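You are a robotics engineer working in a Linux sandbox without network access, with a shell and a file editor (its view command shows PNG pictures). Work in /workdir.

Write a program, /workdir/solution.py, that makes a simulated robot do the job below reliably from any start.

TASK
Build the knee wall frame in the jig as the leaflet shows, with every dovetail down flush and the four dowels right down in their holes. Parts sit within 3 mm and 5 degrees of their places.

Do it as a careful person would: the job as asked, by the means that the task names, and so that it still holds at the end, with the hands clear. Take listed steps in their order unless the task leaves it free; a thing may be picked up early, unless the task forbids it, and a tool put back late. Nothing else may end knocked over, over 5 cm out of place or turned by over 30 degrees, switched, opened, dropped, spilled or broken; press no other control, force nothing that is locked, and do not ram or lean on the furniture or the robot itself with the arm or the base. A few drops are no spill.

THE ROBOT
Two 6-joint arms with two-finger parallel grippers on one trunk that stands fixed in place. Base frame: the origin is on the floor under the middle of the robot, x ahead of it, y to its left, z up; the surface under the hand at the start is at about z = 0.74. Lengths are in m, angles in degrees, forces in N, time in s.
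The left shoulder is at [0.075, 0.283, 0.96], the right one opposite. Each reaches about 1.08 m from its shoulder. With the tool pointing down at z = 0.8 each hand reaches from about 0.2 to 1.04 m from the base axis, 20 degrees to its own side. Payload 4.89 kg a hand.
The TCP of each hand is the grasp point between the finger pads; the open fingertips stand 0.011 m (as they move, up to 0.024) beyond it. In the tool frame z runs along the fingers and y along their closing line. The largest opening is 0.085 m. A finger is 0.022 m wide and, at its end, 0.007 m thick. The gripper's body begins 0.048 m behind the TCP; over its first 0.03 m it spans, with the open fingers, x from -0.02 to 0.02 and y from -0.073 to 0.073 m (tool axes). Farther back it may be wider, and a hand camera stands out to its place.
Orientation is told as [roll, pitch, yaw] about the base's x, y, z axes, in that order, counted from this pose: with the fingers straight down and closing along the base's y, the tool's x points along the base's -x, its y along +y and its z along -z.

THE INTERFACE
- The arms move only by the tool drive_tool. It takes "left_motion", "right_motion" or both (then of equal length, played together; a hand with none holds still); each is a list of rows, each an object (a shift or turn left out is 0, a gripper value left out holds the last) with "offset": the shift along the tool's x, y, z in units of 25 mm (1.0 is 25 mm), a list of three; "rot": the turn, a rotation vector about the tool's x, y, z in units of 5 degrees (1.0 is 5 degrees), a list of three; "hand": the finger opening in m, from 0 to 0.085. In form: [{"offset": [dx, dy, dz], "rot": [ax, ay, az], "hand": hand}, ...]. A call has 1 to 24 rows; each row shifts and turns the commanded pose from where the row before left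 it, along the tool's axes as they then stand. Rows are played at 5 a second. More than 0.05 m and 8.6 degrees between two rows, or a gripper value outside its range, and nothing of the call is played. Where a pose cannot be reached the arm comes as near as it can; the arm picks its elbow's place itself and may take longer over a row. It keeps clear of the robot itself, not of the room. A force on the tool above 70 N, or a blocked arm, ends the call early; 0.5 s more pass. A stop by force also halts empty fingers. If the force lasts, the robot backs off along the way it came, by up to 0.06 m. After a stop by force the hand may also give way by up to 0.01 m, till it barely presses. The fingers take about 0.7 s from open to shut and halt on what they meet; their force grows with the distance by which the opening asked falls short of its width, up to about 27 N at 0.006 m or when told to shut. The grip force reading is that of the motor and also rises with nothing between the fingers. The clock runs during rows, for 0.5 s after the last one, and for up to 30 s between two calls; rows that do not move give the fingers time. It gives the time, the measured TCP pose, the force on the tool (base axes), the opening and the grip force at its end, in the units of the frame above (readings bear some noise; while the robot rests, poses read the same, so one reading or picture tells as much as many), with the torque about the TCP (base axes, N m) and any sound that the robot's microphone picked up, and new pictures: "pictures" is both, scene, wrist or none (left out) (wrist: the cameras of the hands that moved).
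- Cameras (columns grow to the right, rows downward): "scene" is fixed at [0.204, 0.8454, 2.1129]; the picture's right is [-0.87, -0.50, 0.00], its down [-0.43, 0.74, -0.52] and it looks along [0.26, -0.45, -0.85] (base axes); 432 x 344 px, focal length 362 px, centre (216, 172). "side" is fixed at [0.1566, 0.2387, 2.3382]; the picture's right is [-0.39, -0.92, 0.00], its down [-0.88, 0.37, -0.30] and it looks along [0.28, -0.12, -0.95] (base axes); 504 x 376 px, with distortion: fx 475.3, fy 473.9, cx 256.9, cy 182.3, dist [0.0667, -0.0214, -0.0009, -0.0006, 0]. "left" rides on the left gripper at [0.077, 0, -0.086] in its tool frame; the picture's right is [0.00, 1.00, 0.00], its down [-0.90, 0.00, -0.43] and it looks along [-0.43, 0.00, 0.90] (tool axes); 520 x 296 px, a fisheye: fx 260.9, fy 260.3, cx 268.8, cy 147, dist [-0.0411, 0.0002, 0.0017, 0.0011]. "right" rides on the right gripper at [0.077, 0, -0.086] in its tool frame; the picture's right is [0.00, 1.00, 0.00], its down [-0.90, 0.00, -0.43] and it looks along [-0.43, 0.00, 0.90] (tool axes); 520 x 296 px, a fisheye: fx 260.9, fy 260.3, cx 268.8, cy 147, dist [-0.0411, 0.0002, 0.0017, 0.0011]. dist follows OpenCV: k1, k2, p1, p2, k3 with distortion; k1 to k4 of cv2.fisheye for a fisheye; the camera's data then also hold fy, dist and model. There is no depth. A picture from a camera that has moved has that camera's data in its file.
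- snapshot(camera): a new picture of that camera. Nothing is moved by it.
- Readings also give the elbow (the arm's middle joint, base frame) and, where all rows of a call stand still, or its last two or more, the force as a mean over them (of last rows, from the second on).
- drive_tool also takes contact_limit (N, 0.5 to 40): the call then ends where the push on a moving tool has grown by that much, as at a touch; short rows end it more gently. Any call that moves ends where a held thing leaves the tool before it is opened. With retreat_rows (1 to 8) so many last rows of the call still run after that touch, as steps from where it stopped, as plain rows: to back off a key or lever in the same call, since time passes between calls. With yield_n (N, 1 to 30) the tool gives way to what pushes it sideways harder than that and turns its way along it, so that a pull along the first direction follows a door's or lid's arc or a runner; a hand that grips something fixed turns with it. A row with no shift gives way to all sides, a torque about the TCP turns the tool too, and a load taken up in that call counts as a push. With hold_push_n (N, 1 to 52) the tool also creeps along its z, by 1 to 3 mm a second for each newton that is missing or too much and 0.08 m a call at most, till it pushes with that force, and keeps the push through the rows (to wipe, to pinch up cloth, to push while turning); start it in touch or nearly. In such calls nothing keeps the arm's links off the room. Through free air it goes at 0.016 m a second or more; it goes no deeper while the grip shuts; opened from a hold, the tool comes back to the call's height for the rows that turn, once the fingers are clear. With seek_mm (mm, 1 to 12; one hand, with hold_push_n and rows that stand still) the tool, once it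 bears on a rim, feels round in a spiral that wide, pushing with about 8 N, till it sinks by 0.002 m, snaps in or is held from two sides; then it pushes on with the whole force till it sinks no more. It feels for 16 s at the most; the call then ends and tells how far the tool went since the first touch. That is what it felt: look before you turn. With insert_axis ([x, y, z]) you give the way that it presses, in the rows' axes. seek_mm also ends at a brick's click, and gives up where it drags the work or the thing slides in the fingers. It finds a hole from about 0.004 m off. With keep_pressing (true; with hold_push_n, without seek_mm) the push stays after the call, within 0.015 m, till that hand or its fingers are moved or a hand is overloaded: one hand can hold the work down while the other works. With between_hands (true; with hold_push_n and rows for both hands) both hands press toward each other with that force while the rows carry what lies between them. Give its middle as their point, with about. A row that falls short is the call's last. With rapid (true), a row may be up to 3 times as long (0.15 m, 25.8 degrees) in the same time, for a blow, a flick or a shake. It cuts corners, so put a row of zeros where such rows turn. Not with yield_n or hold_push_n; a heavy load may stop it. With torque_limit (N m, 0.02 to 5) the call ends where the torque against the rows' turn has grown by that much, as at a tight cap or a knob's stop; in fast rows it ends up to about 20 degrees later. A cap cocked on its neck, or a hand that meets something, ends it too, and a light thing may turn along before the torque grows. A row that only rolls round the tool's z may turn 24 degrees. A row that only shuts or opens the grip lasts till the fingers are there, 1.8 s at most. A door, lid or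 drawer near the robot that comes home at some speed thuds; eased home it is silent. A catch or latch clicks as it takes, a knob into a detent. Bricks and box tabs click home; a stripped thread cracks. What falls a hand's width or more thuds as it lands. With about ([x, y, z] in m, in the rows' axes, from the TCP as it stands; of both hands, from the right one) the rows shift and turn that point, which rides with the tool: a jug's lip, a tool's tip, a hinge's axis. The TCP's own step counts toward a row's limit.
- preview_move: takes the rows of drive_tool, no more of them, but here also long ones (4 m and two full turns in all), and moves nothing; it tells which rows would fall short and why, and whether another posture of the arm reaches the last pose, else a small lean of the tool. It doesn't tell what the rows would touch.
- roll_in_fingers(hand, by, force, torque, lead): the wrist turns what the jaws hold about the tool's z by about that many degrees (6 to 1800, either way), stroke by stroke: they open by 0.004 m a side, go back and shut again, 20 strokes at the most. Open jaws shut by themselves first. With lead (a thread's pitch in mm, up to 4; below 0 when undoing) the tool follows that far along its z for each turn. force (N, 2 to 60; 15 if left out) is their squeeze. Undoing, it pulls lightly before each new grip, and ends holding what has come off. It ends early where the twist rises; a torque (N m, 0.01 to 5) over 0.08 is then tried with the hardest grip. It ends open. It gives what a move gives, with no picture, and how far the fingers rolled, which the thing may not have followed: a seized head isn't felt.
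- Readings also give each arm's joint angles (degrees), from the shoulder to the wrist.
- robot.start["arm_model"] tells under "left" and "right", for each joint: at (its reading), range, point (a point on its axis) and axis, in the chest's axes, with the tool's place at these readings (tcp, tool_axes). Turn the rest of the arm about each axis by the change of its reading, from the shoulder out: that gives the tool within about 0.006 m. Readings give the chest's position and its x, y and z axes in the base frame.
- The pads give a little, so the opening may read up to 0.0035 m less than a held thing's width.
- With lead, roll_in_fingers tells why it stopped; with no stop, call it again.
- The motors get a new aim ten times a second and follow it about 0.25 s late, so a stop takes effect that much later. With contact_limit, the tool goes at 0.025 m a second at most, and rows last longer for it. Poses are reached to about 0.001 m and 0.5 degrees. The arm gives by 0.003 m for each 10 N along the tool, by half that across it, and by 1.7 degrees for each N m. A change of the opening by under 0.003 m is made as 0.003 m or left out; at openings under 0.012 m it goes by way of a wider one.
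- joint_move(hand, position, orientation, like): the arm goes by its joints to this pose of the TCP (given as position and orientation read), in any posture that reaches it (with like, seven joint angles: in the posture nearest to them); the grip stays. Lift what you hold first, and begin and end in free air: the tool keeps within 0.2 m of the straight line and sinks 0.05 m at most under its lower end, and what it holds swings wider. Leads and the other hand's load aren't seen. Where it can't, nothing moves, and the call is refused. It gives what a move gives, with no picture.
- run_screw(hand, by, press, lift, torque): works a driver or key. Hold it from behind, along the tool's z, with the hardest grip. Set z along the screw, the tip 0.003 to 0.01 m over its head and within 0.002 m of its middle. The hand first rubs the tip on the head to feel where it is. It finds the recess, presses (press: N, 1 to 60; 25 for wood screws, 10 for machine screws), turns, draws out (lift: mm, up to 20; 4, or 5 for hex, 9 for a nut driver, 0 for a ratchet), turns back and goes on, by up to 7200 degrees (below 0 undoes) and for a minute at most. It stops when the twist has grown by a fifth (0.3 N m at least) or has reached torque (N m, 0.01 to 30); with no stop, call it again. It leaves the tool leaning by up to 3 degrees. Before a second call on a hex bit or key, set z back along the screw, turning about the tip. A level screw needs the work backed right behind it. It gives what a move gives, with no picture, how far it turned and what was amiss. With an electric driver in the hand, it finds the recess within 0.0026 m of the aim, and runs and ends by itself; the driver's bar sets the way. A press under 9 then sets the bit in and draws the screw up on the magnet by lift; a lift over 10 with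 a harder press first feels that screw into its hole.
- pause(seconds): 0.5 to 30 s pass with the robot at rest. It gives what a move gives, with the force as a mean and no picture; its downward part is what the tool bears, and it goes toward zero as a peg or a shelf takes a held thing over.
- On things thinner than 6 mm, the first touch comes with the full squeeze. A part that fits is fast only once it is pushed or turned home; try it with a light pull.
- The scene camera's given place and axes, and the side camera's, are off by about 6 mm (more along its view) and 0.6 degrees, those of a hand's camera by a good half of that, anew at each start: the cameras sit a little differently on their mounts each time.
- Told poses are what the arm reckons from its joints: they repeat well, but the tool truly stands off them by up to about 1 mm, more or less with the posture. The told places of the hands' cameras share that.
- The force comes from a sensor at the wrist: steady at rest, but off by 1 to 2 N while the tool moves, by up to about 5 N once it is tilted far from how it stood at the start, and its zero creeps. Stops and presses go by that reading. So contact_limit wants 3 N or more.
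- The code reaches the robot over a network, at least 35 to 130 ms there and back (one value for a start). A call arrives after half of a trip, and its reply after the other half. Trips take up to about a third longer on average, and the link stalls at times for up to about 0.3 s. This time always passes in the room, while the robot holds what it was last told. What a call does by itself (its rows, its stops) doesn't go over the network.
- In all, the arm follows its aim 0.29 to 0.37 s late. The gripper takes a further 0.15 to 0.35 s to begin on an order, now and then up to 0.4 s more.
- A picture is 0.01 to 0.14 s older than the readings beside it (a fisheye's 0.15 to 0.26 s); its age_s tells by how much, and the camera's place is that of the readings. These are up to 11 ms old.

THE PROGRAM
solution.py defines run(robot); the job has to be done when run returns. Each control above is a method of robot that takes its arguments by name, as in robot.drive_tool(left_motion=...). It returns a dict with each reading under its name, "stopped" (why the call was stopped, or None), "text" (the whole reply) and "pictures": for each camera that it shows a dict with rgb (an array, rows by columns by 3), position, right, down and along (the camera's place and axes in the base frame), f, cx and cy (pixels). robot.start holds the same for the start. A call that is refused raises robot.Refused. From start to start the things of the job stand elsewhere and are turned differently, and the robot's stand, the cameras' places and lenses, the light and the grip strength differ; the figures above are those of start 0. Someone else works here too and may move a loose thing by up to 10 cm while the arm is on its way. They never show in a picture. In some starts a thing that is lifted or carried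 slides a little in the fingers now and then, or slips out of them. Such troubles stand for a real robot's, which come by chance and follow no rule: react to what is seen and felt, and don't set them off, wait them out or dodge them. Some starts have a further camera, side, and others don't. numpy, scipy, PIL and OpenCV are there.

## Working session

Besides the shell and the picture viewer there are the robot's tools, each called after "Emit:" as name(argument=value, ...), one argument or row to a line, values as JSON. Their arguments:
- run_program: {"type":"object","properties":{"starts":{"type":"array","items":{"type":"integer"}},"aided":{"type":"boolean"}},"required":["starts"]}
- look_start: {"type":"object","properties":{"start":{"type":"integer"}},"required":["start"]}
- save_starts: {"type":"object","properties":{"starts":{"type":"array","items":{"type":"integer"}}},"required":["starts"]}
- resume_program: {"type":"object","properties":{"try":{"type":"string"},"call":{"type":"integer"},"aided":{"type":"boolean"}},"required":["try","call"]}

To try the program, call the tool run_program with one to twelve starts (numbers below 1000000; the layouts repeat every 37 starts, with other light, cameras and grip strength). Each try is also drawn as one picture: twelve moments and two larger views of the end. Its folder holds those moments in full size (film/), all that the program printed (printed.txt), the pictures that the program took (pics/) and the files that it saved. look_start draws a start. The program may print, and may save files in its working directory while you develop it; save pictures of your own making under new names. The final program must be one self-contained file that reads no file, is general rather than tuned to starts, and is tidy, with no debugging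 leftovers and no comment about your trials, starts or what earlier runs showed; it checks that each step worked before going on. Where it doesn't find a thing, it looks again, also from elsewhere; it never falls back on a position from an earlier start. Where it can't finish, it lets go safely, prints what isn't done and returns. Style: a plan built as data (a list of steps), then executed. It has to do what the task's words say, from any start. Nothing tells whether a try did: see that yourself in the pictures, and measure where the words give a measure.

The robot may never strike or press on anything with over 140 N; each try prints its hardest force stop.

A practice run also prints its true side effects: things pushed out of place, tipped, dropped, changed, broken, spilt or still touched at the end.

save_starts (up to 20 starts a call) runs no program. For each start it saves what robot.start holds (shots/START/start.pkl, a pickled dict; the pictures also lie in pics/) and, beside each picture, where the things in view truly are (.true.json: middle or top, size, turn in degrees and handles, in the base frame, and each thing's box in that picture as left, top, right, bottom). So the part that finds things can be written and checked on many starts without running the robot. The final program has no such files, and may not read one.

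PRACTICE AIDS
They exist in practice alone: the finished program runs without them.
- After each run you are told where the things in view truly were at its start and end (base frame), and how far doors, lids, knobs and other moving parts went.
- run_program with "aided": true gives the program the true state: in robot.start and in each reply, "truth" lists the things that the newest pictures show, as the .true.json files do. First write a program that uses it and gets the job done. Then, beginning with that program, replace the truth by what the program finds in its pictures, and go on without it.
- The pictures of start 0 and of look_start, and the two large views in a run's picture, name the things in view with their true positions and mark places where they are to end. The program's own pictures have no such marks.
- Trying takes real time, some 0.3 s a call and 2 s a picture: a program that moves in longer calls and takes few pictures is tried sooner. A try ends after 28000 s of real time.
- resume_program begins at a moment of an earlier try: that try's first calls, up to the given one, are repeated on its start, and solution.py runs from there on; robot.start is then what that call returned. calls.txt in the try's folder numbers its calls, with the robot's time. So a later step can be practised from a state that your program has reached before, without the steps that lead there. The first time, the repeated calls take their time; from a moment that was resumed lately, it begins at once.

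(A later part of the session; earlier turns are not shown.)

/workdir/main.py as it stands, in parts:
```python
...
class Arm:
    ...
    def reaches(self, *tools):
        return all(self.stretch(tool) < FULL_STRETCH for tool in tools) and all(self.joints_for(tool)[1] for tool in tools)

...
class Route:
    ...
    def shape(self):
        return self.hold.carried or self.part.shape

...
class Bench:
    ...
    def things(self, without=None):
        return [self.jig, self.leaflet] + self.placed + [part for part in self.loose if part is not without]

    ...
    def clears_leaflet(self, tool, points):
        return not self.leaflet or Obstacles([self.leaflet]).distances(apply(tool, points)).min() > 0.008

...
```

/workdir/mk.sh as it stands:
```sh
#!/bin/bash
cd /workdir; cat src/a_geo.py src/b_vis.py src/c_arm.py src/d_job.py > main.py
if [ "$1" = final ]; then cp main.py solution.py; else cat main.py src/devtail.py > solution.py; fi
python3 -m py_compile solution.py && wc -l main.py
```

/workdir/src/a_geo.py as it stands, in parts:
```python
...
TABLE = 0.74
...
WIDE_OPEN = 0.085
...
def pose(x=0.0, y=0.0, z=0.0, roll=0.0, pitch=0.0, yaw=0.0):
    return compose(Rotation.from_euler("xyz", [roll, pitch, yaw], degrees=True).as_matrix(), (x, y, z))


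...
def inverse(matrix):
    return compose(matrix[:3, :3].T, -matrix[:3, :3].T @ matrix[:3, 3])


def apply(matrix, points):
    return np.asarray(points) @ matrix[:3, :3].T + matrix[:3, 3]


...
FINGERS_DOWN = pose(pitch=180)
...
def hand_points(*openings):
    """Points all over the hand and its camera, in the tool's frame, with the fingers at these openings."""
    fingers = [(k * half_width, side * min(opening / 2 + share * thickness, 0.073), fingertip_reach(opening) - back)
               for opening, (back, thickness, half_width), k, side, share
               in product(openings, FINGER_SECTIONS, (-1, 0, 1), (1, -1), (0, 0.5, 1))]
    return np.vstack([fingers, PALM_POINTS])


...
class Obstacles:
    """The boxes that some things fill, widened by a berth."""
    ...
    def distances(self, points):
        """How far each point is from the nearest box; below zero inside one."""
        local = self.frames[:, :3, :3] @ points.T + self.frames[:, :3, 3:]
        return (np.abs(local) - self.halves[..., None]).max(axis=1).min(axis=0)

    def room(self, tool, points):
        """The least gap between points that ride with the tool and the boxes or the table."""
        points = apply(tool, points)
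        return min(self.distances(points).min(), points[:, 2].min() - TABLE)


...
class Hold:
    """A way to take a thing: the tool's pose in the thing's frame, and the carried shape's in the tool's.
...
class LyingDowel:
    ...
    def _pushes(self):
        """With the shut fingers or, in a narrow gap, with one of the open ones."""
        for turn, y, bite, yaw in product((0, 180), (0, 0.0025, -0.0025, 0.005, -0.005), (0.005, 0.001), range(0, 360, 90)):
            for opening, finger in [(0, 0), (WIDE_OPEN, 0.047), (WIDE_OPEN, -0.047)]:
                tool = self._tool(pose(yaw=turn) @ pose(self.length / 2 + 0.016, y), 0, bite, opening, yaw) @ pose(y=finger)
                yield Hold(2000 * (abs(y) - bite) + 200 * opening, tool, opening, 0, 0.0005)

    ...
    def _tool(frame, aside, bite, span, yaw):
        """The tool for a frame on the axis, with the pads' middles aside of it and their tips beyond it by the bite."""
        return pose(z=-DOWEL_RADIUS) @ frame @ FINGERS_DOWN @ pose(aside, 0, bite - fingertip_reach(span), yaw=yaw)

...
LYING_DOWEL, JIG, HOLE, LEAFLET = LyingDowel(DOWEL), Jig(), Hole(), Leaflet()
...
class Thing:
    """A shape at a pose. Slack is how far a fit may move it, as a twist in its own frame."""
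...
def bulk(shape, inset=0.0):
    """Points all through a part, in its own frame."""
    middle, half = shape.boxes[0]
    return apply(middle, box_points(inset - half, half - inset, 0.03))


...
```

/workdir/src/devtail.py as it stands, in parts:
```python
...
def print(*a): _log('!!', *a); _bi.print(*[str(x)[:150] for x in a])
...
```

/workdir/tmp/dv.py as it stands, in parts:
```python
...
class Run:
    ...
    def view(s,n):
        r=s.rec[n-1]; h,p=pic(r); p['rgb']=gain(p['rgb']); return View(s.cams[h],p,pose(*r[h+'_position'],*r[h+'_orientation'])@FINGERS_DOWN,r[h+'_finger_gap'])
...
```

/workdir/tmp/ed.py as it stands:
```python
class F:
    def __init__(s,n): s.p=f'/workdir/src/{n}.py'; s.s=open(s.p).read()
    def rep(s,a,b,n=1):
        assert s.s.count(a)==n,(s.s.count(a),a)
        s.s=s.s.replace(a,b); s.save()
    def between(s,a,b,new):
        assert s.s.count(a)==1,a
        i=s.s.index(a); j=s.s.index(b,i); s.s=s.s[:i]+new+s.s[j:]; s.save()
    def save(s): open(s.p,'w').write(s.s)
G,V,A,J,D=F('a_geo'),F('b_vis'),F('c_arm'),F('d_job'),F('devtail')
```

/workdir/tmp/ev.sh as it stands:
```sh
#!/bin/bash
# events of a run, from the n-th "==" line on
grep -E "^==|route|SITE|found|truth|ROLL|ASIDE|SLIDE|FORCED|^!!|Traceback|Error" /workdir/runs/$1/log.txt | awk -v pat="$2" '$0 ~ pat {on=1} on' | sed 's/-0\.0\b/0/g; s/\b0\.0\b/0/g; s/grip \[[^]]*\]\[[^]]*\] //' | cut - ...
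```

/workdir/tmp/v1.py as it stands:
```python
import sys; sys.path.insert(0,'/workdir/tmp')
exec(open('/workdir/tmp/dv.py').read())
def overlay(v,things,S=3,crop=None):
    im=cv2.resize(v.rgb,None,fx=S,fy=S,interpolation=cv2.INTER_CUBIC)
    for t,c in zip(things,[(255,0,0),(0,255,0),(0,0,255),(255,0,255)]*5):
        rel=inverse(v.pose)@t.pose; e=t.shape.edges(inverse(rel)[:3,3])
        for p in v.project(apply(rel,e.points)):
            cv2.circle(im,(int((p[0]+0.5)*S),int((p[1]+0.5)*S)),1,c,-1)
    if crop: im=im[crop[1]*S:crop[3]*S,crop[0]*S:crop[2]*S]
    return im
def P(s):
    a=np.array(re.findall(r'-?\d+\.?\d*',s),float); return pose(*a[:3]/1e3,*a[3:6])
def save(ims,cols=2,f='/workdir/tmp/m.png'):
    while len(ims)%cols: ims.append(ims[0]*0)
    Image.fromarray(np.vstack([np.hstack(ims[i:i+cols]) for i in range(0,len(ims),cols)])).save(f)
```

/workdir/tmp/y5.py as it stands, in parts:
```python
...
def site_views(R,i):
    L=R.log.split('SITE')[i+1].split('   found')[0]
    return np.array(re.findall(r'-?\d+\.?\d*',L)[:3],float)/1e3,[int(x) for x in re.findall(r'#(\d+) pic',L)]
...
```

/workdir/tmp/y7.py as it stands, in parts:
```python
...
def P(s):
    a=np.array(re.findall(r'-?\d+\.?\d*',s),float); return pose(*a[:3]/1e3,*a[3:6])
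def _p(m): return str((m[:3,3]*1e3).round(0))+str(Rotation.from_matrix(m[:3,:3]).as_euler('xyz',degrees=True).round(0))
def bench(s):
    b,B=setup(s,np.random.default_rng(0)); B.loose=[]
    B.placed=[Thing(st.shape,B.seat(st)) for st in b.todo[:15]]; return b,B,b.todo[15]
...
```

```bash
cd /workdir; python3 - <<'E'
exec(open('/workdir/tmp/ed.py').read())
V.between("            if min(thing.support) > 0.45 and obstacles.room","                found.append((np.sum","""            core = bulk(shape, 0.003) * (shape.body / shape.length, 1, 1)
            if min(thing.support) > 0.45 and obstacles.room(thing.pose, core) > -0.011:
                sunk = max(0, TABLE - apply(thing.pose, core)[:, 2].min())
""")
E
./mk.sh; python3 tmp/y5.py 018_start5:3,6 | cut -c1-200; cat > tmp/y8b.py <<'E'
sys_argv=__import__('sys').argv; sys_argv[1:]=['none']; exec(open('/workdir/tmp/y7.py').read())
b,B,step=bench(30); part=Thing(LYING_DOWEL,P('864.9 -0.2 752.0 0 0 -86.4')); B.loose=[part]; O=Obstacles(B.things(without=part))
print(_p(inverse(B.jig.pose)@B.leaflet.pose))
out=[]
for h in LYING_DOWEL.pushes:
    T=part.pose@h.tool; pts=hand_points(h.opening,h.opening); W=apply(T,pts); d=O.distances(W); k=d.argmin()
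    out.append((round(d[k]*1e3,1),h.opening,_p(inverse(B.jig.pose)@T@FINGERS_DOWN),(apply(inverse(B.jig.pose),W[k])*1e3).round(),(pts[k]*1e3).round(),B.clears_leaflet(T,pts),[a.reaches(T) for a in B.arms]))
for o in sorted(out,key=lambda o:-o[0])[:14]: print(*o)
E
python3 tmp/y8b.py
```

```text
1947 main.py
018_start5 3 [0.6744 0.2211 0.8881] {((0.675, 0.221, 0.784), 0.0, 0)}
    raw Timber 0.038 [674.8 221.4 814. ][  0.4  -0.  179.8] [0.99 0.81]
    -> Timber [674.8 221.4 815. ][  0.    0.  179.8] [0.99 0.8 ] centre [674.8 221.4 783.5] 0.752
    unknown [] 6
018_start5 6 [0.5949 0.1804 0.815 ] {((0.675, 0.221, 0.784), 0.0, 0)}
    raw Timber 0.038 [675.3 221.5 814.1][ 1.000e-01 -1.000e-01  1.798e+02] [1.   0.83]
    -> Timber [675.4 221.4 815. ][  0.   -0.  179.8] [1.   0.81] centre [675.4 221.4 783.5] 0.752
    unknown [] 6
[300. 220. -75.][0. 0. 0.]
2.0 0.085 [287. -96. -59.][  0.  -0. -86.] [231. -99. -61.] [  0. -56.   2.] True [False, False]
2.0 0.085 [287. -96. -59.][ 0.  0. 94.] [230. -87. -61.] [-12.  56.   2.] True [False, False]
1.8 0.085 [290. -96. -63.][  0.  -0. -86.] [ 248. -110.  -68.] [-12. -42.   5.] True [False, False]
1.8 0.085 [290. -96. -63.][ 0.  0. 94.] [ 248. -110.  -68.] [12. 42.  5.] True [False, False]
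1.8 0.085 [290. -96. -59.][  0.  -0. -86.] [ 248. -110.  -64.] [-12. -42.   5.] True [False, False]
1.8 0.085 [290. -96. -59.][ 0.  0. 94.] [ 248. -110.  -64.] [12. 42.  5.] True [False, False]
1.2 0.085 [287. -96. -63.][  0.  -0. -86.] [230. -87. -65.] [ 12. -56.   2.] True [False, False]
1.2 0.085 [287. -96. -63.][ 0.  0. 94.] [230. -87. -65.] [-12.  56.   2.] True [False, False]
0.2 0.085 [285. -96. -59.][  0.  -0. -86.] [229. -87. -64.] [ 12. -55.   5.] True [False, False]
0.2 0.085 [285. -96. -59.][ 0.  0. 94.] [229. -87. -64.] [-12.  55.   5.] True [False, False]
0.1 0 [242.  -1. -46.][ 0. -0.  4.] [229.  10. -64.] [12. 12. 18.] True [False, True]
-0.0 0 [242.  -1. -50.][ 0. -0.  4.] [229.  12. -65.] [12. 14. 15.] True [False, True]
-0.7 0.085 [292. -95. -63.][  0.  -0. -86.] [ 251. -110.  -68.] [-12. -42.   5.] False [False, False]
-0.7 0.085 [292. -95. -63.][ 0.  0. 94.] [ 251. -110.  -68.] [12. 42.  5.] True [False, False]
```

```bash
cd /workdir; python3 - <<'E'
exec(open('/workdir/tmp/ed.py').read())
G.between("    def _pushes(self):","    @staticmethod\n    def _tool",'''    def _pushes(self):
        """With the shut fingers or, in a narrow gap, with one of the open ones."""
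        leans = [(0, 0), (0, 20), (0, -15)] + [(side * roll, 0) for roll in (6, 12, 25) for side in (1, -1)]
        for turn, y, (roll, pitch) in product((0, 180), (0, 0.0025, -0.0025, 0.005, -0.005), leans):
            frame = pose(yaw=turn) @ pose(self.length / 2 + 0.016, y, 0, roll, pitch)
            for (opening, finger), bite, yaw in product([(0, 0), (WIDE_OPEN, 0.047), (WIDE_OPEN, -0.047)],
                                                        (0.005, 0.001), range(0, 360, 90)):
                tool = self._tool(frame, 0, bite, opening, yaw) @ pose(y=finger)
                yield Hold(2000 * (abs(y) - bite) + 200 * opening + abs(roll + pitch) / 2, tool, opening, 0, 0.0005)

''')
E
./mk.sh; (python3 tmp/y7.py cases > tmp/o1.txt &  timeout 500 python3 tmp/y7.py rand 1 60 > tmp/o2.txt; wait); cut -c1-120 tmp/o1.txt; grep -c . tmp/o2.txt; grep -E "FAIL|push" tmp/o2.txt
```

```text
1950 main.py
2 [ 266. -154.  -37.][ 0.  0. 98.] ['aside c12'] ('right', '[ 891. -153.  791.][ 0.  0. 98.]', np.float64(0.028)) 1
6 [ 271. -133.  -37.][-0. -0. 90.] ['aside c46'] ('right', '[ 946. -187.  794.][  0. -30.  90.]', np.float64(0.028)) 1
30 [240. -50. -63.][  0.   0. -86.] ['FAIL'] None 16
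2 [ 231. -159.  -43.][  -0.  -52. -166.] ['aside c73'] ('right', '[ 847. -161.  807.][ 0.  7. 14.]', np.float64(0.028)) 
22 [ 232. -159.  -42.][  0. -53. 173.] ['aside c63'] ('right', '[ 806. -159.  799.][-0.  8. -6.]', np.float64(0.028)) 1
24 [ 242. -118.  -63.][  0.   0. -92.] ['push160/0.085', 'seat'] ('right', '[ 766. -163.  766.][ -0. -45.  88.]', 0.028)
5 [ 221. -113.  -51.][  0.   0. 119.] ['FAIL'] None 2
5 [403. -96. -63.][  0.   0. 141.] ['FAIL'] None 1
27 [246.   1. -63.][   0.    0. -106.] ['aside c86'] ('left', '[881. 167. 767.][ 0.  0. 29.]', np.float64(0.054970562748
22 [241. 109. -54.][  0.  17. 106.] ['aside c76'] ('left', '[822. 110. 777.][-12. -12. -28.]', np.float64(0.054970562748
60
5 [275. 170. -63.][  0.   0. 110.] ['FAIL'] 5
15 [212. -62. -51.][ 0.  0. 82.] ['FAIL'] 2
15 [217. -34. -51.][ 0.  0. 96.] ['FAIL'] 10
30 [281. 137. -63.][  0.   0. 103.] ['FAIL'] 6
20 [305. -57. -63.][ 0.  0. 91.] ['push25/0', 'aside c40'] 5
7 [ 240. -207.  -63.][ 0.  0. 85.] ['push50/0.085', 'seat'] 4
4 [240. -11. -63.][ 0.  0. 87.] ['FAIL'] 10
13 [285.  36. -63.][ 0.  0. 83.] ['push55/0', 'aside/end c32'] 4
8 [ 238. -159.  -63.][ 0.  0. 88.] ['push120/0.085', 'seat'] 4
6 [267. 186. -63.][  0.   0. 118.] ['FAIL'] 5
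23 [219. -24. -51.][ 0.  0. 76.] ['FAIL'] 10
```

```bash
cd /workdir; for d in runs/0*_start*; do f=$d/log.txt; [ -f $f ] || f=$d/printed.txt; n=$(grep -cE "^#.*held thing left" $f 2>/dev/null); m=$(grep -c "no longer where" $f); [ "$n" != 0 -o "$m" != 0 ] && echo -n "${d#runs/}:$n/$m  "; done; echo
```

```text
003_start6:/  007_start0:1/0  007_start6:2/0  008_start10:2/2  008_start11:1/0  008_start12:0/1  008_start2:0/1  008_start5:0/1  008_start7:1/0  008_start8:3/0  010_start11:1/0  010_start7:1/0  010_start8:1/0  011_start7:1/0  012_start21:1/0  012_start25:3/0  016_start13:0/2  016_start14:1/0  016_start26:1/0  016_start6:2/1  017_start28:4/1  017_start31:3/0  018_start14:0/1  018_start6:3/1  
grep: runs/003_start6/printed.txt: No such file or directory
```

```bash
cd /workdir; ./mk.sh; cat > tmp/ok.py <<'E'
import sys,glob,re
for f in sorted(glob.glob(f'/workdir/runs/{sys.argv[1]}_*/log.txt')):
    t=open(f).read(); print(f.split('/')[-2],'DONE' if 'built and dow' in t else 'FAIL','slips',len(re.findall(r'^#.*held thing left',t,re.M)),'forced',t.count('FORCED'),'sites',t.count('SITE'),'roll',t.count('ROLL'),'aside',t.count('ASIDE'),'slide',t.count('SLIDE'),re.findall(r'cpu \d+',t))
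E
python3 tmp/ok.py 018
```

```text
1950 main.py
018_start13 DONE slips 0 forced 3 sites 9 roll 2 aside 4 slide 0 ['cpu 74']
018_start14 DONE slips 0 forced 6 sites 9 roll 1 aside 2 slide 0 ['cpu 75']
018_start2 FAIL slips 0 forced 2 sites 3 roll 0 aside 0 slide 0 ['cpu 35']
018_start22 DONE slips 0 forced 2 sites 3 roll 0 aside 1 slide 0 ['cpu 48']
018_start24 FAIL slips 0 forced 6 sites 43 roll 2 aside 3 slide 0 ['cpu 167']
018_start30 FAIL slips 0 forced 2 sites 4 roll 0 aside 0 slide 0 ['cpu 54']
018_start5 FAIL slips 0 forced 2 sites 27 roll 1 aside 1 slide 0 ['cpu 230']
018_start6 FAIL slips 3 forced 4 sites 17 roll 4 aside 5 slide 0 ['cpu 134']
```

Emit:
run_program(
  starts=[0,6,7,8,10,11,25,28,31],
  aided=true,
)

```text
start 0: the program ran to its end; ended at 808 s after 381 calls; force stops 0; side effects: none; picture: runs/019_start0/film.png
truly, at the start (base frame, m): wall plate middle [0.565, 0.362, 0.772], turned -180.0 degrees; wall plate middle [0.556, -0.24, 0.772], turned 0.0 degrees; end stud middle [0.52, 0.513, 0.772], turned 0.0 degrees; end stud middle [0.551, -0.316, 0.772], turned -177.0 degrees; jamb stud middle [0.596, 0.436, 0.772], turned 5.0 degrees; jamb stud middle [0.527, -0.411, 0.772], turned 1.0 degrees; hatch rail middle [0.435, 0.631, 0.772], turned 177.0 degrees; hatch rail middle [0.609, -0.555, 0.772], turned 131.0 degrees; dovetailed nogging middle [0.779, 0.635, 0.771], turned 76.0 degrees; dovetailed nogging middle [0.889, -0.348, 0.771], turned -179.0 degrees; jack stud middle [0.635, 0.605, 0.771], turned -174.0 degrees; jack stud middle [0.375, -0.528, 0.771], turned -130.0 degrees; locating dowel middle [0.845, -0.013, 0.777], turned -90.0 degrees; locating dowel middle [0.845, -0.058, 0.777], turned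 -90.0 degrees; locating dowel middle [0.845, -0.103, 0.777], turned -90.0 degrees; locating dowel middle [0.845, -0.148, 0.777], turned -90.0 degrees
truly, at the end (base frame, m): wall plate middle [0.756, 0.05, 0.784], turned 90.0 degrees; wall plate middle [0.394, 0.05, 0.784], turned -90.0 degrees; end stud middle [0.575, 0.271, 0.784], turned 0.0 degrees; end stud middle [0.575, -0.171, 0.784], turned -180.0 degrees; jamb stud middle [0.575, 0.151, 0.784], turned 0.0 degrees; jamb stud middle [0.575, -0.051, 0.784], turned 180.0 degrees; hatch rail middle [0.487, 0.05, 0.784], turned -90.0 degrees; hatch rail middle [0.663, 0.05, 0.784], turned 90.0 degrees; dovetailed nogging middle [0.575, 0.211, 0.783], turned 90.0 degrees; dovetailed nogging middle [0.575, -0.112, 0.783], turned -90.0 degrees; jack stud middle [0.709, 0.05, 0.783], turned -180.0 degrees; jack stud middle [0.44, 0.05, 0.783], turned 0.0 degrees; locating dowel middle [0.764, 0.211, 0.807], turned -90.0 degrees; locating dowel middle [0.385, 0.211, 0.807], turned -90.0 degrees; locating dowel middle [0.764, -0.111, 0.807], turned -90.0 degrees; locating dowel middle [0.386, -0.111, 0.807], turned -90.0 degrees
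Setback: the right arm was stopped: stopped in row 3 (right hand): the held thing left the tool; the commanded pose is now the measured one.
The frame is built and dowelled.

start 6: the program ran to its end; ended at 854 s after 385 calls; force stops 0; side effects: none; picture: runs/019_start6/film.png
truly, at the start (base frame, m): wall plate middle [0.697, 0.254, 0.772], turned -180.0 degrees; wall plate middle [0.677, -0.352, 0.772], turned 1.0 degrees; end stud middle [0.63, 0.42, 0.772], turned 0.0 degrees; end stud middle [0.598, -0.425, 0.772], turned -3.0 degrees; jamb stud middle [0.694, 0.34, 0.772], turned -8.0 degrees; jamb stud middle [0.631, -0.508, 0.772], turned 2.0 degrees; hatch rail middle [0.542, 0.483, 0.772], turned -176.0 degrees; hatch rail middle [0.695, -0.627, 0.772], turned 4.0 degrees; dovetailed nogging middle [0.76, 0.519, 0.771], turned 27.0 degrees; dovetailed nogging middle [1.096, -0.267, 0.771], turned 44.0 degrees; jack stud middle [0.893, 0.543, 0.771], turned -79.0 degrees; jack stud middle [0.508, -0.594, 0.771], turned 19.0 degrees; locating dowel middle [0.945, -0.113, 0.777], turned -90.0 degrees; locating dowel middle [0.945, -0.158, 0.777], turned -90.0 degrees; locating dowel middle [0.945, -0.203, 0.777], turned -90.0 degrees; locating dowel middle [0.945, -0.248, 0.777], turned -90.0 degrees
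truly, at the end (base frame, m): wall plate middle [0.494, -0.05, 0.784], turned -90.0 degrees; wall plate middle [0.856, -0.05, 0.784], turned 90.0 degrees; end stud middle [0.675, 0.171, 0.784], turned 0.0 degrees; end stud middle [0.675, -0.271, 0.784], turned -180.0 degrees; jamb stud middle [0.675, 0.051, 0.784], turned 0.0 degrees; jamb stud middle [0.676, -0.151, 0.784], turned -180.0 degrees; hatch rail middle [0.587, -0.05, 0.784], turned -90.0 degrees; hatch rail middle [0.763, -0.05, 0.784], turned 90.0 degrees; dovetailed nogging middle [0.675, 0.11, 0.783], turned 90.0 degrees; dovetailed nogging middle [0.675, -0.211, 0.783], turned -90.0 degrees; jack stud middle [0.54, -0.05, 0.783], turned 0.0 degrees; jack stud middle [0.81, -0.05, 0.783], turned 0.0 degrees; locating dowel middle [0.864, 0.111, 0.807], turned -90.0 degrees; locating dowel middle [0.486, 0.111, 0.807], turned -90.0 degrees; locating dowel middle [0.864, -0.211, 0.807], turned -90.0 degrees; locating dowel middle [0.486, -0.211, 0.807], turned -116.0 degrees
Setback: the left arm was stopped: stopped in row 5 (left hand): the held thing left the tool; the commanded pose is now the measured one.
The frame is built and dowelled.

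start 7: the program ran to its end; ended at 1338 s after 606 calls; force stops 0; side effects: none; picture: runs/019_start7/film.png
truly, at the start (base frame, m): wall plate middle [0.565, 0.345, 0.772], turned -180.0 degrees; wall plate middle [0.577, -0.249, 0.772], turned 1.0 degrees; end stud middle [0.522, 0.51, 0.772], turned 0.0 degrees; end stud middle [0.551, -0.334, 0.772], turned 178.0 degrees; jamb stud middle [0.535, 0.446, 0.772], turned -1.0 degrees; jamb stud middle [0.521, -0.413, 0.772], turned 2.0 degrees; hatch rail middle [0.439, 0.622, 0.772], turned 28.0 degrees; hatch rail middle [0.577, -0.542, 0.772], turned -11.0 degrees; dovetailed nogging middle [0.612, 0.645, 0.771], turned -134.0 degrees; dovetailed nogging middle [0.849, -0.459, 0.771], turned -158.0 degrees; jack stud middle [0.848, 0.595, 0.771], turned -36.0 degrees; jack stud middle [0.413, -0.524, 0.771], turned -121.0 degrees; locating dowel middle [0.845, -0.013, 0.777], turned -90.0 degrees; locating dowel middle [0.845, -0.058, 0.777], turned -90.0 degrees; locating dowel middle [0.845, -0.103, 0.777], turned -90.0 degrees; locating dowel middle [0.845, -0.148, 0.777], turned -90.0 degrees
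truly, at the end (base frame, m): wall plate middle [0.394, 0.05, 0.784], turned -90.0 degrees; wall plate middle [0.756, 0.05, 0.784], turned 90.0 degrees; end stud middle [0.574, 0.271, 0.784], turned 0.0 degrees; end stud middle [0.575, -0.171, 0.784], turned -180.0 degrees; jamb stud middle [0.575, 0.151, 0.784], turned 0.0 degrees; jamb stud middle [0.575, -0.051, 0.784], turned -180.0 degrees; hatch rail middle [0.487, 0.049, 0.784], turned -90.0 degrees; hatch rail middle [0.663, 0.05, 0.784], turned 90.0 degrees; dovetailed nogging middle [0.575, 0.212, 0.783], turned 90.0 degrees; dovetailed nogging middle [0.575, -0.111, 0.783], turned 90.0 degrees; jack stud middle [0.71, 0.05, 0.783], turned 0.0 degrees; jack stud middle [0.44, 0.049, 0.783], turned 180.0 degrees; locating dowel middle [0.764, 0.211, 0.807], turned -90.0 degrees; locating dowel middle [0.385, 0.211, 0.807], turned -90.0 degrees; locating dowel middle [0.764, -0.11, 0.807], turned -90.0 degrees; locating dowel middle [0.385, -0.112, 0.807], turned -90.0 degrees
Setback: the right arm was stopped: stopped in row 10 (right hand): the held thing left the tool; the commanded pose is now the measured one.
Setback: the left arm was stopped: stopped in row 7 (left hand): the held thing left the tool; the commanded pose is now the measured one.
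Setback: the right arm was stopped: stopped in row 5 (right hand): the held thing left the tool; the commanded pose is now the measured one.
The frame is built and dowelled.

start 8: the program ran to its end; ended at 844 s after 385 calls; force stops 0; side effects: none; picture: runs/019_start8/film.png
truly, at the start (base frame, m): wall plate middle [0.633, 0.36, 0.772], turned -179.0 degrees; wall plate middle [0.761, -0.26, 0.772], turned 0.0 degrees; end stud middle [0.565, 0.538, 0.772], turned 7.0 degrees; end stud middle [0.592, -0.341, 0.772], turned 2.0 degrees; jamb stud middle [0.604, 0.458, 0.772], turned 0.0 degrees; jamb stud middle [0.642, -0.41, 0.772], turned -2.0 degrees; hatch rail middle [0.481, 0.656, 0.772], turned 20.0 degrees; hatch rail middle [0.737, -0.544, 0.772], turned 155.0 degrees; dovetailed nogging middle [0.736, 0.668, 0.771], turned -30.0 degrees; dovetailed nogging middle [0.976, -0.354, 0.771], turned -13.0 degrees; jack stud middle [0.872, 0.509, 0.771], turned -178.0 degrees; jack stud middle [0.486, -0.517, 0.771], turned 1.0 degrees; locating dowel middle [0.895, -0.013, 0.777], turned -90.0 degrees; locating dowel middle [0.895, -0.058, 0.777], turned -90.0 degrees; locating dowel middle [0.895, -0.103, 0.777], turned -90.0 degrees; locating dowel middle [0.895, -0.148, 0.777], turned -90.0 degrees
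truly, at the end (base frame, m): wall plate middle [0.444, 0.049, 0.784], turned -90.0 degrees; wall plate middle [0.806, 0.049, 0.784], turned 90.0 degrees; end stud middle [0.625, 0.27, 0.784], turned 0.0 degrees; end stud middle [0.626, -0.172, 0.784], turned -180.0 degrees; jamb stud middle [0.625, 0.15, 0.784], turned 0.0 degrees; jamb stud middle [0.625, -0.052, 0.784], turned -180.0 degrees; hatch rail middle [0.537, 0.049, 0.784], turned -90.0 degrees; hatch rail middle [0.713, 0.049, 0.784], turned 90.0 degrees; dovetailed nogging middle [0.625, 0.211, 0.783], turned -90.0 degrees; dovetailed nogging middle [0.626, -0.112, 0.783], turned 90.0 degrees; jack stud middle [0.759, 0.049, 0.783], turned -180.0 degrees; jack stud middle [0.49, 0.05, 0.783], turned 0.0 degrees; locating dowel middle [0.814, 0.211, 0.807], turned -90.0 degrees; locating dowel middle [0.436, 0.211, 0.807], turned -70.0 degrees; locating dowel middle [0.814, -0.112, 0.807], turned -104.0 degrees; locating dowel middle [0.436, -0.112, 0.807], turned -90.0 degrees
Setback: the nogging is not in the fingers.
The frame is built and dowelled.

start 10: the program ran to its end; ended at 885 s after 392 calls; force stops 0; side effects: none; picture: runs/019_start10/film.png
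truly, at the start (base frame, m): wall plate middle [0.573, 0.255, 0.772], turned -177.0 degrees; wall plate middle [0.622, -0.346, 0.772], turned 0.0 degrees; end stud middle [0.555, 0.425, 0.772], turned 0.0 degrees; end stud middle [0.495, -0.414, 0.772], turned 5.0 degrees; jamb stud middle [0.608, 0.361, 0.772], turned 1.0 degrees; jamb stud middle [0.532, -0.51, 0.772], turned 0.0 degrees; hatch rail middle [0.446, 0.544, 0.772], turned 39.0 degrees; hatch rail middle [0.681, -0.628, 0.772], turned 23.0 degrees; dovetailed nogging middle [0.694, 0.545, 0.771], turned 34.0 degrees; dovetailed nogging middle [0.796, -0.47, 0.771], turned 178.0 degrees; jack stud middle [0.83, 0.459, 0.771], turned 36.0 degrees; jack stud middle [0.527, -0.641, 0.771], turned -62.0 degrees; locating dowel middle [0.845, -0.113, 0.777], turned -90.0 degrees; locating dowel middle [0.845, -0.158, 0.777], turned -90.0 degrees; locating dowel middle [0.845, -0.203, 0.777], turned -90.0 degrees; locating dowel middle [0.845, -0.248, 0.777], turned -90.0 degrees
truly, at the end (base frame, m): wall plate middle [0.394, -0.05, 0.784], turned -90.0 degrees; wall plate middle [0.756, -0.05, 0.784], turned 90.0 degrees; end stud middle [0.575, 0.171, 0.784], turned 0.0 degrees; end stud middle [0.575, -0.271, 0.784], turned -180.0 degrees; jamb stud middle [0.575, 0.051, 0.784], turned 0.0 degrees; jamb stud middle [0.575, -0.151, 0.784], turned 180.0 degrees; hatch rail middle [0.487, -0.049, 0.784], turned -90.0 degrees; hatch rail middle [0.663, -0.05, 0.784], turned 90.0 degrees; dovetailed nogging middle [0.575, 0.111, 0.783], turned -90.0 degrees; dovetailed nogging middle [0.575, -0.211, 0.783], turned 90.0 degrees; jack stud middle [0.709, -0.05, 0.783], turned 0.0 degrees; jack stud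 middle [0.44, -0.05, 0.783], turned 0.0 degrees; locating dowel middle [0.386, 0.111, 0.807], turned -98.0 degrees; locating dowel middle [0.764, 0.111, 0.807], turned -90.0 degrees; locating dowel middle [0.386, -0.21, 0.807], turned -101.0 degrees
Setback: the hatch rail is no longer where it was.
Setback: the right arm was stopped: stopped in row 5 (right hand): the held thing left the tool; the commanded pose is now the measured one.
The frame is built and dowelled.

start 11: the program ran to its end; ended at 903 s after 432 calls; force stops 0; side effects: none; picture: runs/019_start11/film.png
truly, at the start (base frame, m): wall plate middle [0.57, 0.318, 0.772], turned 179.0 degrees; wall plate middle [0.512, -0.308, 0.772], turned -2.0 degrees; end stud middle [0.48, 0.47, 0.772], turned 0.0 degrees; end stud middle [0.449, -0.376, 0.772], turned -2.0 degrees; jamb stud middle [0.515, 0.409, 0.772], turned -2.0 degrees; jamb stud middle [0.518, -0.473, 0.772], turned 0.0 degrees; hatch rail middle [0.376, 0.584, 0.772], turned 36.0 degrees; hatch rail middle [0.633, -0.58, 0.772], turned 23.0 degrees; dovetailed nogging middle [0.583, 0.564, 0.771], turned 176.0 degrees; dovetailed nogging middle [0.735, -0.41, 0.771], turned -8.0 degrees; jack stud middle [0.751, 0.465, 0.771], turned -113.0 degrees; jack stud middle [0.387, -0.565, 0.771], turned 144.0 degrees; locating dowel middle [0.795, -0.063, 0.777], turned -90.0 degrees; locating dowel middle [0.795, -0.108, 0.777], turned -90.0 degrees; locating dowel middle [0.795, -0.153, 0.777], turned -90.0 degrees; locating dowel middle [0.795, -0.198, 0.777], turned -90.0 degrees
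truly, at the end (base frame, m): wall plate middle [0.706, 0.0, 0.784], turned 90.0 degrees; wall plate middle [0.344, 0.001, 0.784], turned -90.0 degrees; end stud middle [0.525, 0.222, 0.784], turned 0.0 degrees; end stud middle [0.525, -0.221, 0.784], turned 180.0 degrees; jamb stud middle [0.525, 0.102, 0.784], turned 0.0 degrees; jamb stud middle [0.525, -0.101, 0.784], turned 180.0 degrees; hatch rail middle [0.436, 0.0, 0.784], turned -90.0 degrees; hatch rail middle [0.613, 0.0, 0.784], turned 90.0 degrees; dovetailed nogging middle [0.525, 0.161, 0.783], turned 90.0 degrees; dovetailed nogging middle [0.525, -0.16, 0.783], turned -90.0 degrees; jack stud middle [0.659, 0.0, 0.783], turned 0.0 degrees; jack stud middle [0.39, 0.001, 0.783], turned -180.0 degrees; locating dowel middle [0.335, 0.162, 0.807], turned -90.0 degrees; locating dowel middle [0.714, 0.161, 0.807], turned -90.0 degrees; locating dowel middle [0.714, -0.16, 0.807], turned -90.0 degrees; locating dowel middle [0.336, -0.16, 0.807], turned -90.0 degrees
Setback: the nogging is not in the fingers.
Setback: the right arm was stopped: stopped in row 5 (right hand): the held thing left the tool; the commanded pose is now the measured one.
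Setback: the left arm was stopped: stopped in row 5 (left hand): the held thing left the tool; the commanded pose is now the measured one.
The frame is built and dowelled.

start 25: the program ran to its end; ended at 602 s after 248 calls; force stops 0; side effects: none; picture: runs/019_start25/film.png
truly, at the start (base frame, m): wall plate middle [0.574, 0.302, 0.772], turned -178.0 degrees; wall plate middle [0.648, -0.298, 0.772], turned -177.0 degrees; end stud middle [0.596, 0.469, 0.772], turned 4.0 degrees; end stud middle [0.526, -0.407, 0.772], turned 0.0 degrees; jamb stud middle [0.545, 0.376, 0.772], turned -177.0 degrees; jamb stud middle [0.522, -0.481, 0.772], turned 2.0 degrees; hatch rail middle [0.45, 0.543, 0.772], turned 0.0 degrees; hatch rail middle [0.643, -0.587, 0.772], turned 31.0 degrees; dovetailed nogging middle [0.449, 0.616, 0.771], turned 26.0 degrees; dovetailed nogging middle [0.793, -0.423, 0.771], turned -70.0 degrees; jack stud middle [0.691, 0.573, 0.771], turned 73.0 degrees; jack stud middle [0.388, -0.588, 0.771], turned -47.0 degrees; locating dowel middle [0.845, -0.063, 0.777], turned -90.0 degrees; locating dowel middle [0.845, -0.108, 0.777], turned -90.0 degrees; locating dowel middle [0.845, -0.153, 0.777], turned -90.0 degrees; locating dowel middle [0.845, -0.198, 0.777], turned -90.0 degrees
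truly, at the end (base frame, m): wall plate middle [0.607, 0.29, 0.772], turned -180.0 degrees; wall plate middle [0.756, 0.001, 0.784], turned 90.0 degrees; end stud middle [0.596, 0.469, 0.772], turned 4.0 degrees; end stud middle [0.526, -0.407, 0.772], turned 0.0 degrees; jamb stud middle [0.545, 0.376, 0.772], turned -177.0 degrees; jamb stud middle [0.522, -0.481, 0.772], turned 2.0 degrees; hatch rail middle [0.45, 0.543, 0.772], turned 0.0 degrees; hatch rail middle [0.643, -0.587, 0.772], turned 31.0 degrees; dovetailed nogging middle [0.449, 0.616, 0.771], turned 26.0 degrees; dovetailed nogging middle [0.793, -0.423, 0.771], turned -70.0 degrees; jack stud middle [0.691, 0.573, 0.771], turned 73.0 degrees; jack stud middle [0.388, -0.588, 0.771], turned -47.0 degrees; locating dowel middle [0.845, -0.063, 0.777], turned -90.0 degrees; locating dowel middle [0.845, -0.108, 0.777], turned -90.0 degrees; locating dowel middle [0.845, -0.153, 0.777], turned -90.0 degrees; locating dowel middle [0.845, -0.198, 0.777], turned -90.0 degrees
Setback: the left arm was stopped: stopped in row 3 (left hand): the held thing left the tool; the commanded pose is now the measured one.
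Setback: there is no way to take the wall plate from where it lies.
Setback: there is no way to take the wall plate from where it lies.
Setback: there is no way to take the wall plate from where it lies.
Setback: there is no way to take the wall plate from where it lies.
Setback: there is no way to take the wall plate from where it lies.
Setback: there is no way to take the wall plate from where it lies.
Setback: there is no way to take the wall plate from where it lies.
Setback: there is no way to take the wall plate from where it lies.
Setback: there is no way to take the wall plate from where it lies.
Not done: wall plate at (-0.181, +0.000) in the jig.
Not done: end stud at (+0.000, -0.221) in the jig.
Not done: end stud at (+0.000, +0.221) in the jig.
Not done: jamb stud at (+0.000, -0.101) in the jig.
Not done: jamb stud at (+0.000, +0.101) in the jig.
Not done: nogging at (+0.000, -0.161) in the jig.
Not done: nogging at (+0.000, +0.161) in the jig.
Not done: hatch rail at (+0.088, +0.000) in the jig.
Not done: hatch rail at (-0.088, +0.000) in the jig.
Not done: jack stud at (+0.135, +0.000) in the jig.
Not done: jack stud at (-0.135, +0.000) in the jig.
Not done: dowel at (-0.189, -0.161) in the jig.
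Not done: dowel at (+0.189, -0.161) in the jig.
Not done: dowel at (+0.189, +0.161) in the jig.
Not done: dowel at (-0.189, +0.161) in the jig.

start 28: the program ran to its end; ended at 795 s after 374 calls; force stops 0; side effects: none; picture: runs/019_start28/film.png
truly, at the start (base frame, m): wall plate middle [0.621, 0.301, 0.772], turned 177.0 degrees; wall plate middle [0.581, -0.308, 0.772], turned 3.0 degrees; end stud middle [0.52, 0.477, 0.772], turned 0.0 degrees; end stud middle [0.601, -0.398, 0.772], turned 0.0 degrees; jamb stud middle [0.539, 0.401, 0.772], turned 4.0 degrees; jamb stud middle [0.533, -0.468, 0.772], turned -4.0 degrees; hatch rail middle [0.516, 0.594, 0.772], turned -21.0 degrees; hatch rail middle [0.574, -0.57, 0.772], turned 4.0 degrees; dovetailed nogging middle [0.696, 0.57, 0.771], turned -80.0 degrees; dovetailed nogging middle [0.953, -0.241, 0.771], turned -24.0 degrees; jack stud middle [0.821, 0.373, 0.771], turned 170.0 degrees; jack stud middle [0.381, -0.577, 0.771], turned 111.0 degrees; locating dowel middle [0.845, -0.063, 0.777], turned -90.0 degrees; locating dowel middle [0.845, -0.108, 0.777], turned -90.0 degrees; locating dowel middle [0.845, -0.153, 0.777], turned -90.0 degrees; locating dowel middle [0.845, -0.198, 0.777], turned -90.0 degrees
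truly, at the end (base frame, m): wall plate middle [0.756, -0.001, 0.784], turned 90.0 degrees; wall plate middle [0.394, 0.0, 0.784], turned -90.0 degrees; end stud middle [0.574, 0.221, 0.784], turned 0.0 degrees; end stud middle [0.575, -0.221, 0.784], turned 180.0 degrees; jamb stud middle [0.575, 0.101, 0.784], turned 0.0 degrees; jamb stud middle [0.576, -0.102, 0.784], turned 180.0 degrees; hatch rail middle [0.487, 0.0, 0.784], turned -90.0 degrees; hatch rail middle [0.663, 0.0, 0.784], turned 90.0 degrees; dovetailed nogging middle [0.575, 0.16, 0.783], turned -90.0 degrees; dovetailed nogging middle [0.575, -0.161, 0.783], turned -90.0 degrees; jack stud middle [0.71, 0.0, 0.783], turned -180.0 degrees; jack stud middle [0.44, 0.0, 0.783], turned 180.0 degrees; locating dowel middle [0.764, 0.161, 0.807], turned -90.0 degrees; locating dowel middle [0.386, 0.161, 0.807], turned -70.0 degrees; locating dowel middle [0.764, -0.161, 0.807], turned -90.0 degrees; locating dowel middle [0.386, -0.161, 0.807], turned -65.0 degrees
Setback: the left arm was stopped: stopped in row 11 (left hand): the held thing left the tool; the commanded pose is now the measured one.
The frame is built and dowelled.

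start 31: the program ran to its end; ended at 1536 s after 696 calls; force stops 0; side effects: none; picture: runs/019_start31/film.png
truly, at the start (base frame, m): wall plate middle [0.661, 0.399, 0.772], turned 177.0 degrees; wall plate middle [0.641, -0.201, 0.772], turned 2.0 degrees; end stud middle [0.615, 0.612, 0.772], turned 2.0 degrees; end stud middle [0.682, -0.523, 0.772], turned 172.0 degrees; jamb stud middle [0.639, 0.501, 0.772], turned 3.0 degrees; jamb stud middle [0.578, -0.291, 0.772], turned 1.0 degrees; hatch rail middle [0.487, 0.713, 0.772], turned 2.0 degrees; hatch rail middle [0.702, -0.383, 0.772], turned 23.0 degrees; dovetailed nogging middle [0.695, 0.706, 0.771], turned 33.0 degrees; dovetailed nogging middle [0.988, -0.315, 0.771], turned -3.0 degrees; jack stud middle [0.904, 0.605, 0.771], turned -42.0 degrees; jack stud middle [0.446, -0.482, 0.771], turned -81.0 degrees; locating dowel middle [0.895, -0.008, 0.777], turned -90.0 degrees; locating dowel middle [0.895, -0.053, 0.777], turned -90.0 degrees; locating dowel middle [0.895, -0.098, 0.777], turned -90.0 degrees
truly, at the end (base frame, m): wall plate middle [0.806, 0.099, 0.784], turned 90.0 degrees; wall plate middle [0.444, 0.101, 0.784], turned -90.0 degrees; end stud middle [0.624, 0.321, 0.784], turned 0.0 degrees; end stud middle [0.626, -0.121, 0.784], turned 180.0 degrees; jamb stud middle [0.625, 0.201, 0.784], turned 0.0 degrees; jamb stud middle [0.625, -0.001, 0.784], turned 180.0 degrees; hatch rail middle [0.537, 0.1, 0.784], turned -90.0 degrees; hatch rail middle [0.713, 0.1, 0.784], turned 90.0 degrees; dovetailed nogging middle [0.625, 0.261, 0.783], turned -90.0 degrees; dovetailed nogging middle [0.625, -0.061, 0.783], turned -90.0 degrees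; jack stud middle [0.759, 0.1, 0.783], turned 180.0 degrees; jack stud middle [0.49, 0.1, 0.783], turned 180.0 degrees; locating dowel middle [0.814, 0.261, 0.807], turned -90.0 degrees; locating dowel middle [0.436, 0.262, 0.807], turned -90.0 degrees; locating dowel middle [0.814, -0.061, 0.807], turned -90.0 degrees; locating dowel middle [0.436, -0.06, 0.807], turned -79.0 degrees
Setback: the left arm was stopped: stopped in row 5 (left hand): the held thing left the tool; the commanded pose is now the measured one.
Setback: the nogging has shifted too far in the fingers.
Setback: the right arm was stopped: stopped in row 11 (right hand): the held thing left the tool; the commanded pose is now the measured one.
Setback: the left arm was stopped: stopped in row 12 (left hand): the held thing left the tool; the commanded pose is now the measured one.
Setback: the right arm was stopped: stopped in row 15 (right hand): the held thing left the tool; the commanded pose is now the measured one.
Setback: the right arm was stopped: stopped in row 4 (right hand): the held thing left the tool; the commanded pose is now the measured one.
The frame is built and dowelled.
```

```bash
cd /workdir; python3 tmp/ok.py 019; tmp/ev.sh 019_start25 'wall plate at .-0.181' 200 | head -14; grep -m1 stock runs/019_start25/log.txt | cut -c1-900; grep -B7 -m1 "shifted too far" runs/019_start31/log.txt | cut -c1-200;  grep -B5 -m1 "not in the fingers" runs/019_start8/log.txt | cut -c1-200; grep -B5 -m1 "not in the fingers" runs/019_start11/log.txt | cut -c1-200
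```

```text
019_start0 DONE slips 1 forced 0 sites 1 roll 0 aside 0 slide 0 ['cpu 43']
019_start10 DONE slips 1 forced 0 sites 2 roll 0 aside 0 slide 0 ['cpu 48']
019_start11 DONE slips 2 forced 0 sites 3 roll 0 aside 0 slide 0 ['cpu 38']
019_start25 FAIL slips 1 forced 0 sites 10 roll 0 aside 0 slide 1 ['cpu 111']
019_start28 DONE slips 1 forced 0 sites 1 roll 0 aside 0 slide 0 ['cpu 39']
019_start31 DONE slips 5 forced 0 sites 12 roll 3 aside 3 slide 0 ['cpu 100']
019_start6 DONE slips 1 forced 0 sites 1 roll 0 aside 0 slide 0 ['cpu 47']
019_start7 DONE slips 3 forced 0 sites 9 roll 3 aside 3 slide 0 ['cpu 87']
019_start8 DONE slips 0 forced 0 sites 1 roll 0 aside 0 slide 0 ['cpu 48']
== wall plate at (-0.181, +0.000) in the jig
   route wall  left cost 21 open 0.049 grasp [574.5 302.1 791.0][0 0 1.7] seat [394.1 -0.1 815.0][0 0 -89.9]
!! Setback: the left arm was stopped: stopped in row 3 (left hand): the held thing left the tool; the commanded pose is now the measured one.
== wall plate at (-0.181, +0.000) in the jig
   SITE [532.0 232.1 887.6]
   found wall /side[567.6 300.1 787.0][33.6 0.2 -179.9][1.00 0.96] unknown [] missing []
   truth {('wall plate', (0.567, 0.29, 0.772), -180.0, 58)}
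!! Setback: there is no way to take the wall plate from where it lies.
== wall plate at (-0.181, +0.000) in the jig
   SITE [567.6 300.1 787.0]
   found wall /side[567.3 300.0 787.0][34.0 0.1 -179.9][0.98 0.99] unknown [] missing []
   truth {('wall plate', (0.567, 0.29, 0.772), -180.0, 58)}
!! Setback: there is no way to take the wall plate from where it lies.
== wall plate at (-0.181, +0.000) in the jig
   stock wall [648.0 -298.1 803.0][0.0 0.0 -176.8][0.97 1.00]; wall [574.5 302.1 803.0][-0.0 0.0 -178.3][0.97 0.99]; end s[596.0 468.6 803.0][-0.0 0.0 -176.1][1.00 0.99]; end s[526.7 -407.0 803.0][0.0 -0.0 179.7][0.97 0.99]; jamb [523.1 -481.3 803.0][-0.0 -0.0 1.7][1.00 1.00]; jamb [544.8 375.9 803.0][0.0 0.0 -176.5][0.99 1.00]; hatch[450.0 542.9 803.0][-0.0 0.0 -179.9][1.00 1.00]; hatch[643.8 -586.9 803.0][0.0 0.0 -148.6][1.00 0.99]; noggi[793.9 -422.6 803.0][-0.0 0.0 110.4][0.99 0.99]; noggi[449.0 615.7 803.0][0.0 -0.0 26.6][0.98 1.00]; jack [690.7 573.3 803.0][-0.0 -0.0 73.4][1.00 1.00]; jack [388.5 -588.7 803.0][0.0 0.0 132.9][0.99 0.97]; dowel[845.3 -198.1 810.0][0.0 0.0 0.0][0.97 1.00]; dowel[845.7 -153.3 810.0][-0.0 0.0 -0.0][0.94 1.00]; dowel[845.5 -108.3 810.0][0.0 0.0 0.0][0.92 0.95]; dowel[845.2 -62.2 810.0][-0.0 0.0 -0.0][0.96 0.97]
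   held Solid moved [1.3 0.8 -1.0 0.0 -0.3 -0.2] sup [0.66 0.84] [989.9 -313.1 802.0][-0.1 -0.3 -2.8] tool [-2.5 0.8 -10.0][180.0 -9.6 -179.8]
   fit held nogging moved [-0.71 -0.01 -0.00 -0.00 -0.00 0.07] sup [0.52 0.71] [989.2 -313.1 803.0][-0.0 -0.0 -2.7] tool [-2.0 0.8 -11.1][-179.9 -9.9 -179.9]
#203 r t441 n5 [989.1 -313.7 821.8] [0.0 -9.9 -2.7] F[0.4 -0.7 -1.5] T[0.07 0.07 -0.01] g37.8  
#204 r t443 n5 [988.8 -314.2 888.9] [0.0 -9.9 -2.7] F[0.0 -0.7 -0.5] T[0.08 0.04 0.00] g37.8  
#205 r t447 n16 [624.1 -60.3 887.1] [0.0 -10.0 -89.9] F[-0.9 0.3 -1.3] T[-0.02 -0.10 0.02] g37.8  
#206 pic right [('end s', [0.624, -0.12, 0.784], -180.0, 0), ('dovet', [0.625, -0.086, 0.858], -90.0, 60)]
   held Solid moved [-0.2 0.1 -24.8 0.0 -57.1 0.5] sup [0.84 0.95] [625.2 -61.0 872.6][-0.2 -57.6 -89.5] tool [1.8 0.8 14.4][179.8 47.5 179.6]
!! Setback: the nogging has shifted too far in the fingers.
#195 l t438 n6 [735.9 668.4 835.8] [0.0 -0.2 -30.7] F[0.5 0.4 0.9] T[-0.06 0.06 0.00] g48.8  
#196 l t439 n2 [737.2 667.8 835.9] [-0.2 0.5 -30.7] F[0.6 0.3 0.8] T[-0.04 0.07 -0.01] g48.8  
#197 l t440 n2 [737.0 668.0 836.0] [0.0 -0.2 -30.2] F[0.4 0.1 0.8] T[-0.01 0.03 0.00] g48.8  
#198 l t443 n11 [736.8 668.2 791.4] [0.0 -0.2 -30.7] F[0.4 0.3 0.5] T[-0.01 0.04 0.00] g48.8 {'contact_limit': 8} 
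#199 l t445 n2 [736.7 668.4 791.3] [0.0 -0.1 -30.7] F[0.7 0.5 0.7] T[-0.07 0.09 0.00] g0.0  
!! Setback: the nogging is not in the fingers.
#190 pic left [('dovet', [0.583, 0.564, 0.771], 176.0, 0)]
   fit  nogging moved [-0.10 -0.62 0.00 0.00 0.00 -0.11] sup [1.00 0.99] [583.2 565.0 803.0][0.0 -0.0 176.1] 
#191 l t405 n6 [583.7 565.2 836.4] [-0.1 -0.1 -4.0] F[-0.1 0.3 0.3] T[-0.06 0.00 -0.01] g49.5  
#192 l t408 n11 [582.6 565.2 791.0] [-0.1 0.0 -4.1] F[-0.1 0.7 0.5] T[-0.08 0.01 0.00] g49.5 {'contact_limit': 8} 
#193 l t410 n2 [582.6 565.2 790.9] [-0.2 0.0 -3.9] F[0.0 0.2 0.5] T[-0.03 0.02 -0.01] g0.0  
!! Setback: the nogging is not in the fingers.
```

```bash
cd /workdir; tmp/ev.sh 019_start25 'wall plate at .-0.181' 200 | grep -E "found|SLIDE|route" | uniq | head; python3 - <<'E'
import sys; sys.argv=['x']; __name__='x'
exec(open('/workdir/tmp/y5.py').read())
R=Run('019_start25'); site,ns=site_views(R,1)
save([overlay(R.view(n),[],1) for n in ns[:6]],3)
E
```

```text
   route wall  left cost 21 open 0.049 grasp [574.5 302.1 791.0][0 0 1.7] seat [394.1 -0.1 815.0][0 0 -89.9]
   found wall /side[567.6 300.1 787.0][33.6 0.2 -179.9][1.00 0.96] unknown [] missing []
   found wall /side[567.3 300.0 787.0][34.0 0.1 -179.9][0.98 0.99] unknown [] missing []
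   found wall /side[567.1 300.0 787.0][34.0 0.1 -179.9][0.98 0.99] unknown [] missing []
   found wall /side[567.4 299.9 787.0][34.0 0.1 -179.9][0.98 0.99] unknown [] missing []
   found wall /side[567.3 300.0 787.1][34.0 0.1 -179.9][0.98 0.99] unknown [] missing []
   found wall /side[567.3 299.9 787.0][34.0 0.1 -179.9][0.98 0.99] unknown [] missing []
   found wall /side[567.3 300.0 787.1][34.0 0.1 -179.9][0.98 0.99] unknown [] missing []
   SLIDE
   route wall /side left cost 105 open 0.068 grasp [795.3 300.4 787.4][-34.0 -0.1 0.1] seat [607.3 300.0 787.1][34.0 0.1 -179.9]
```

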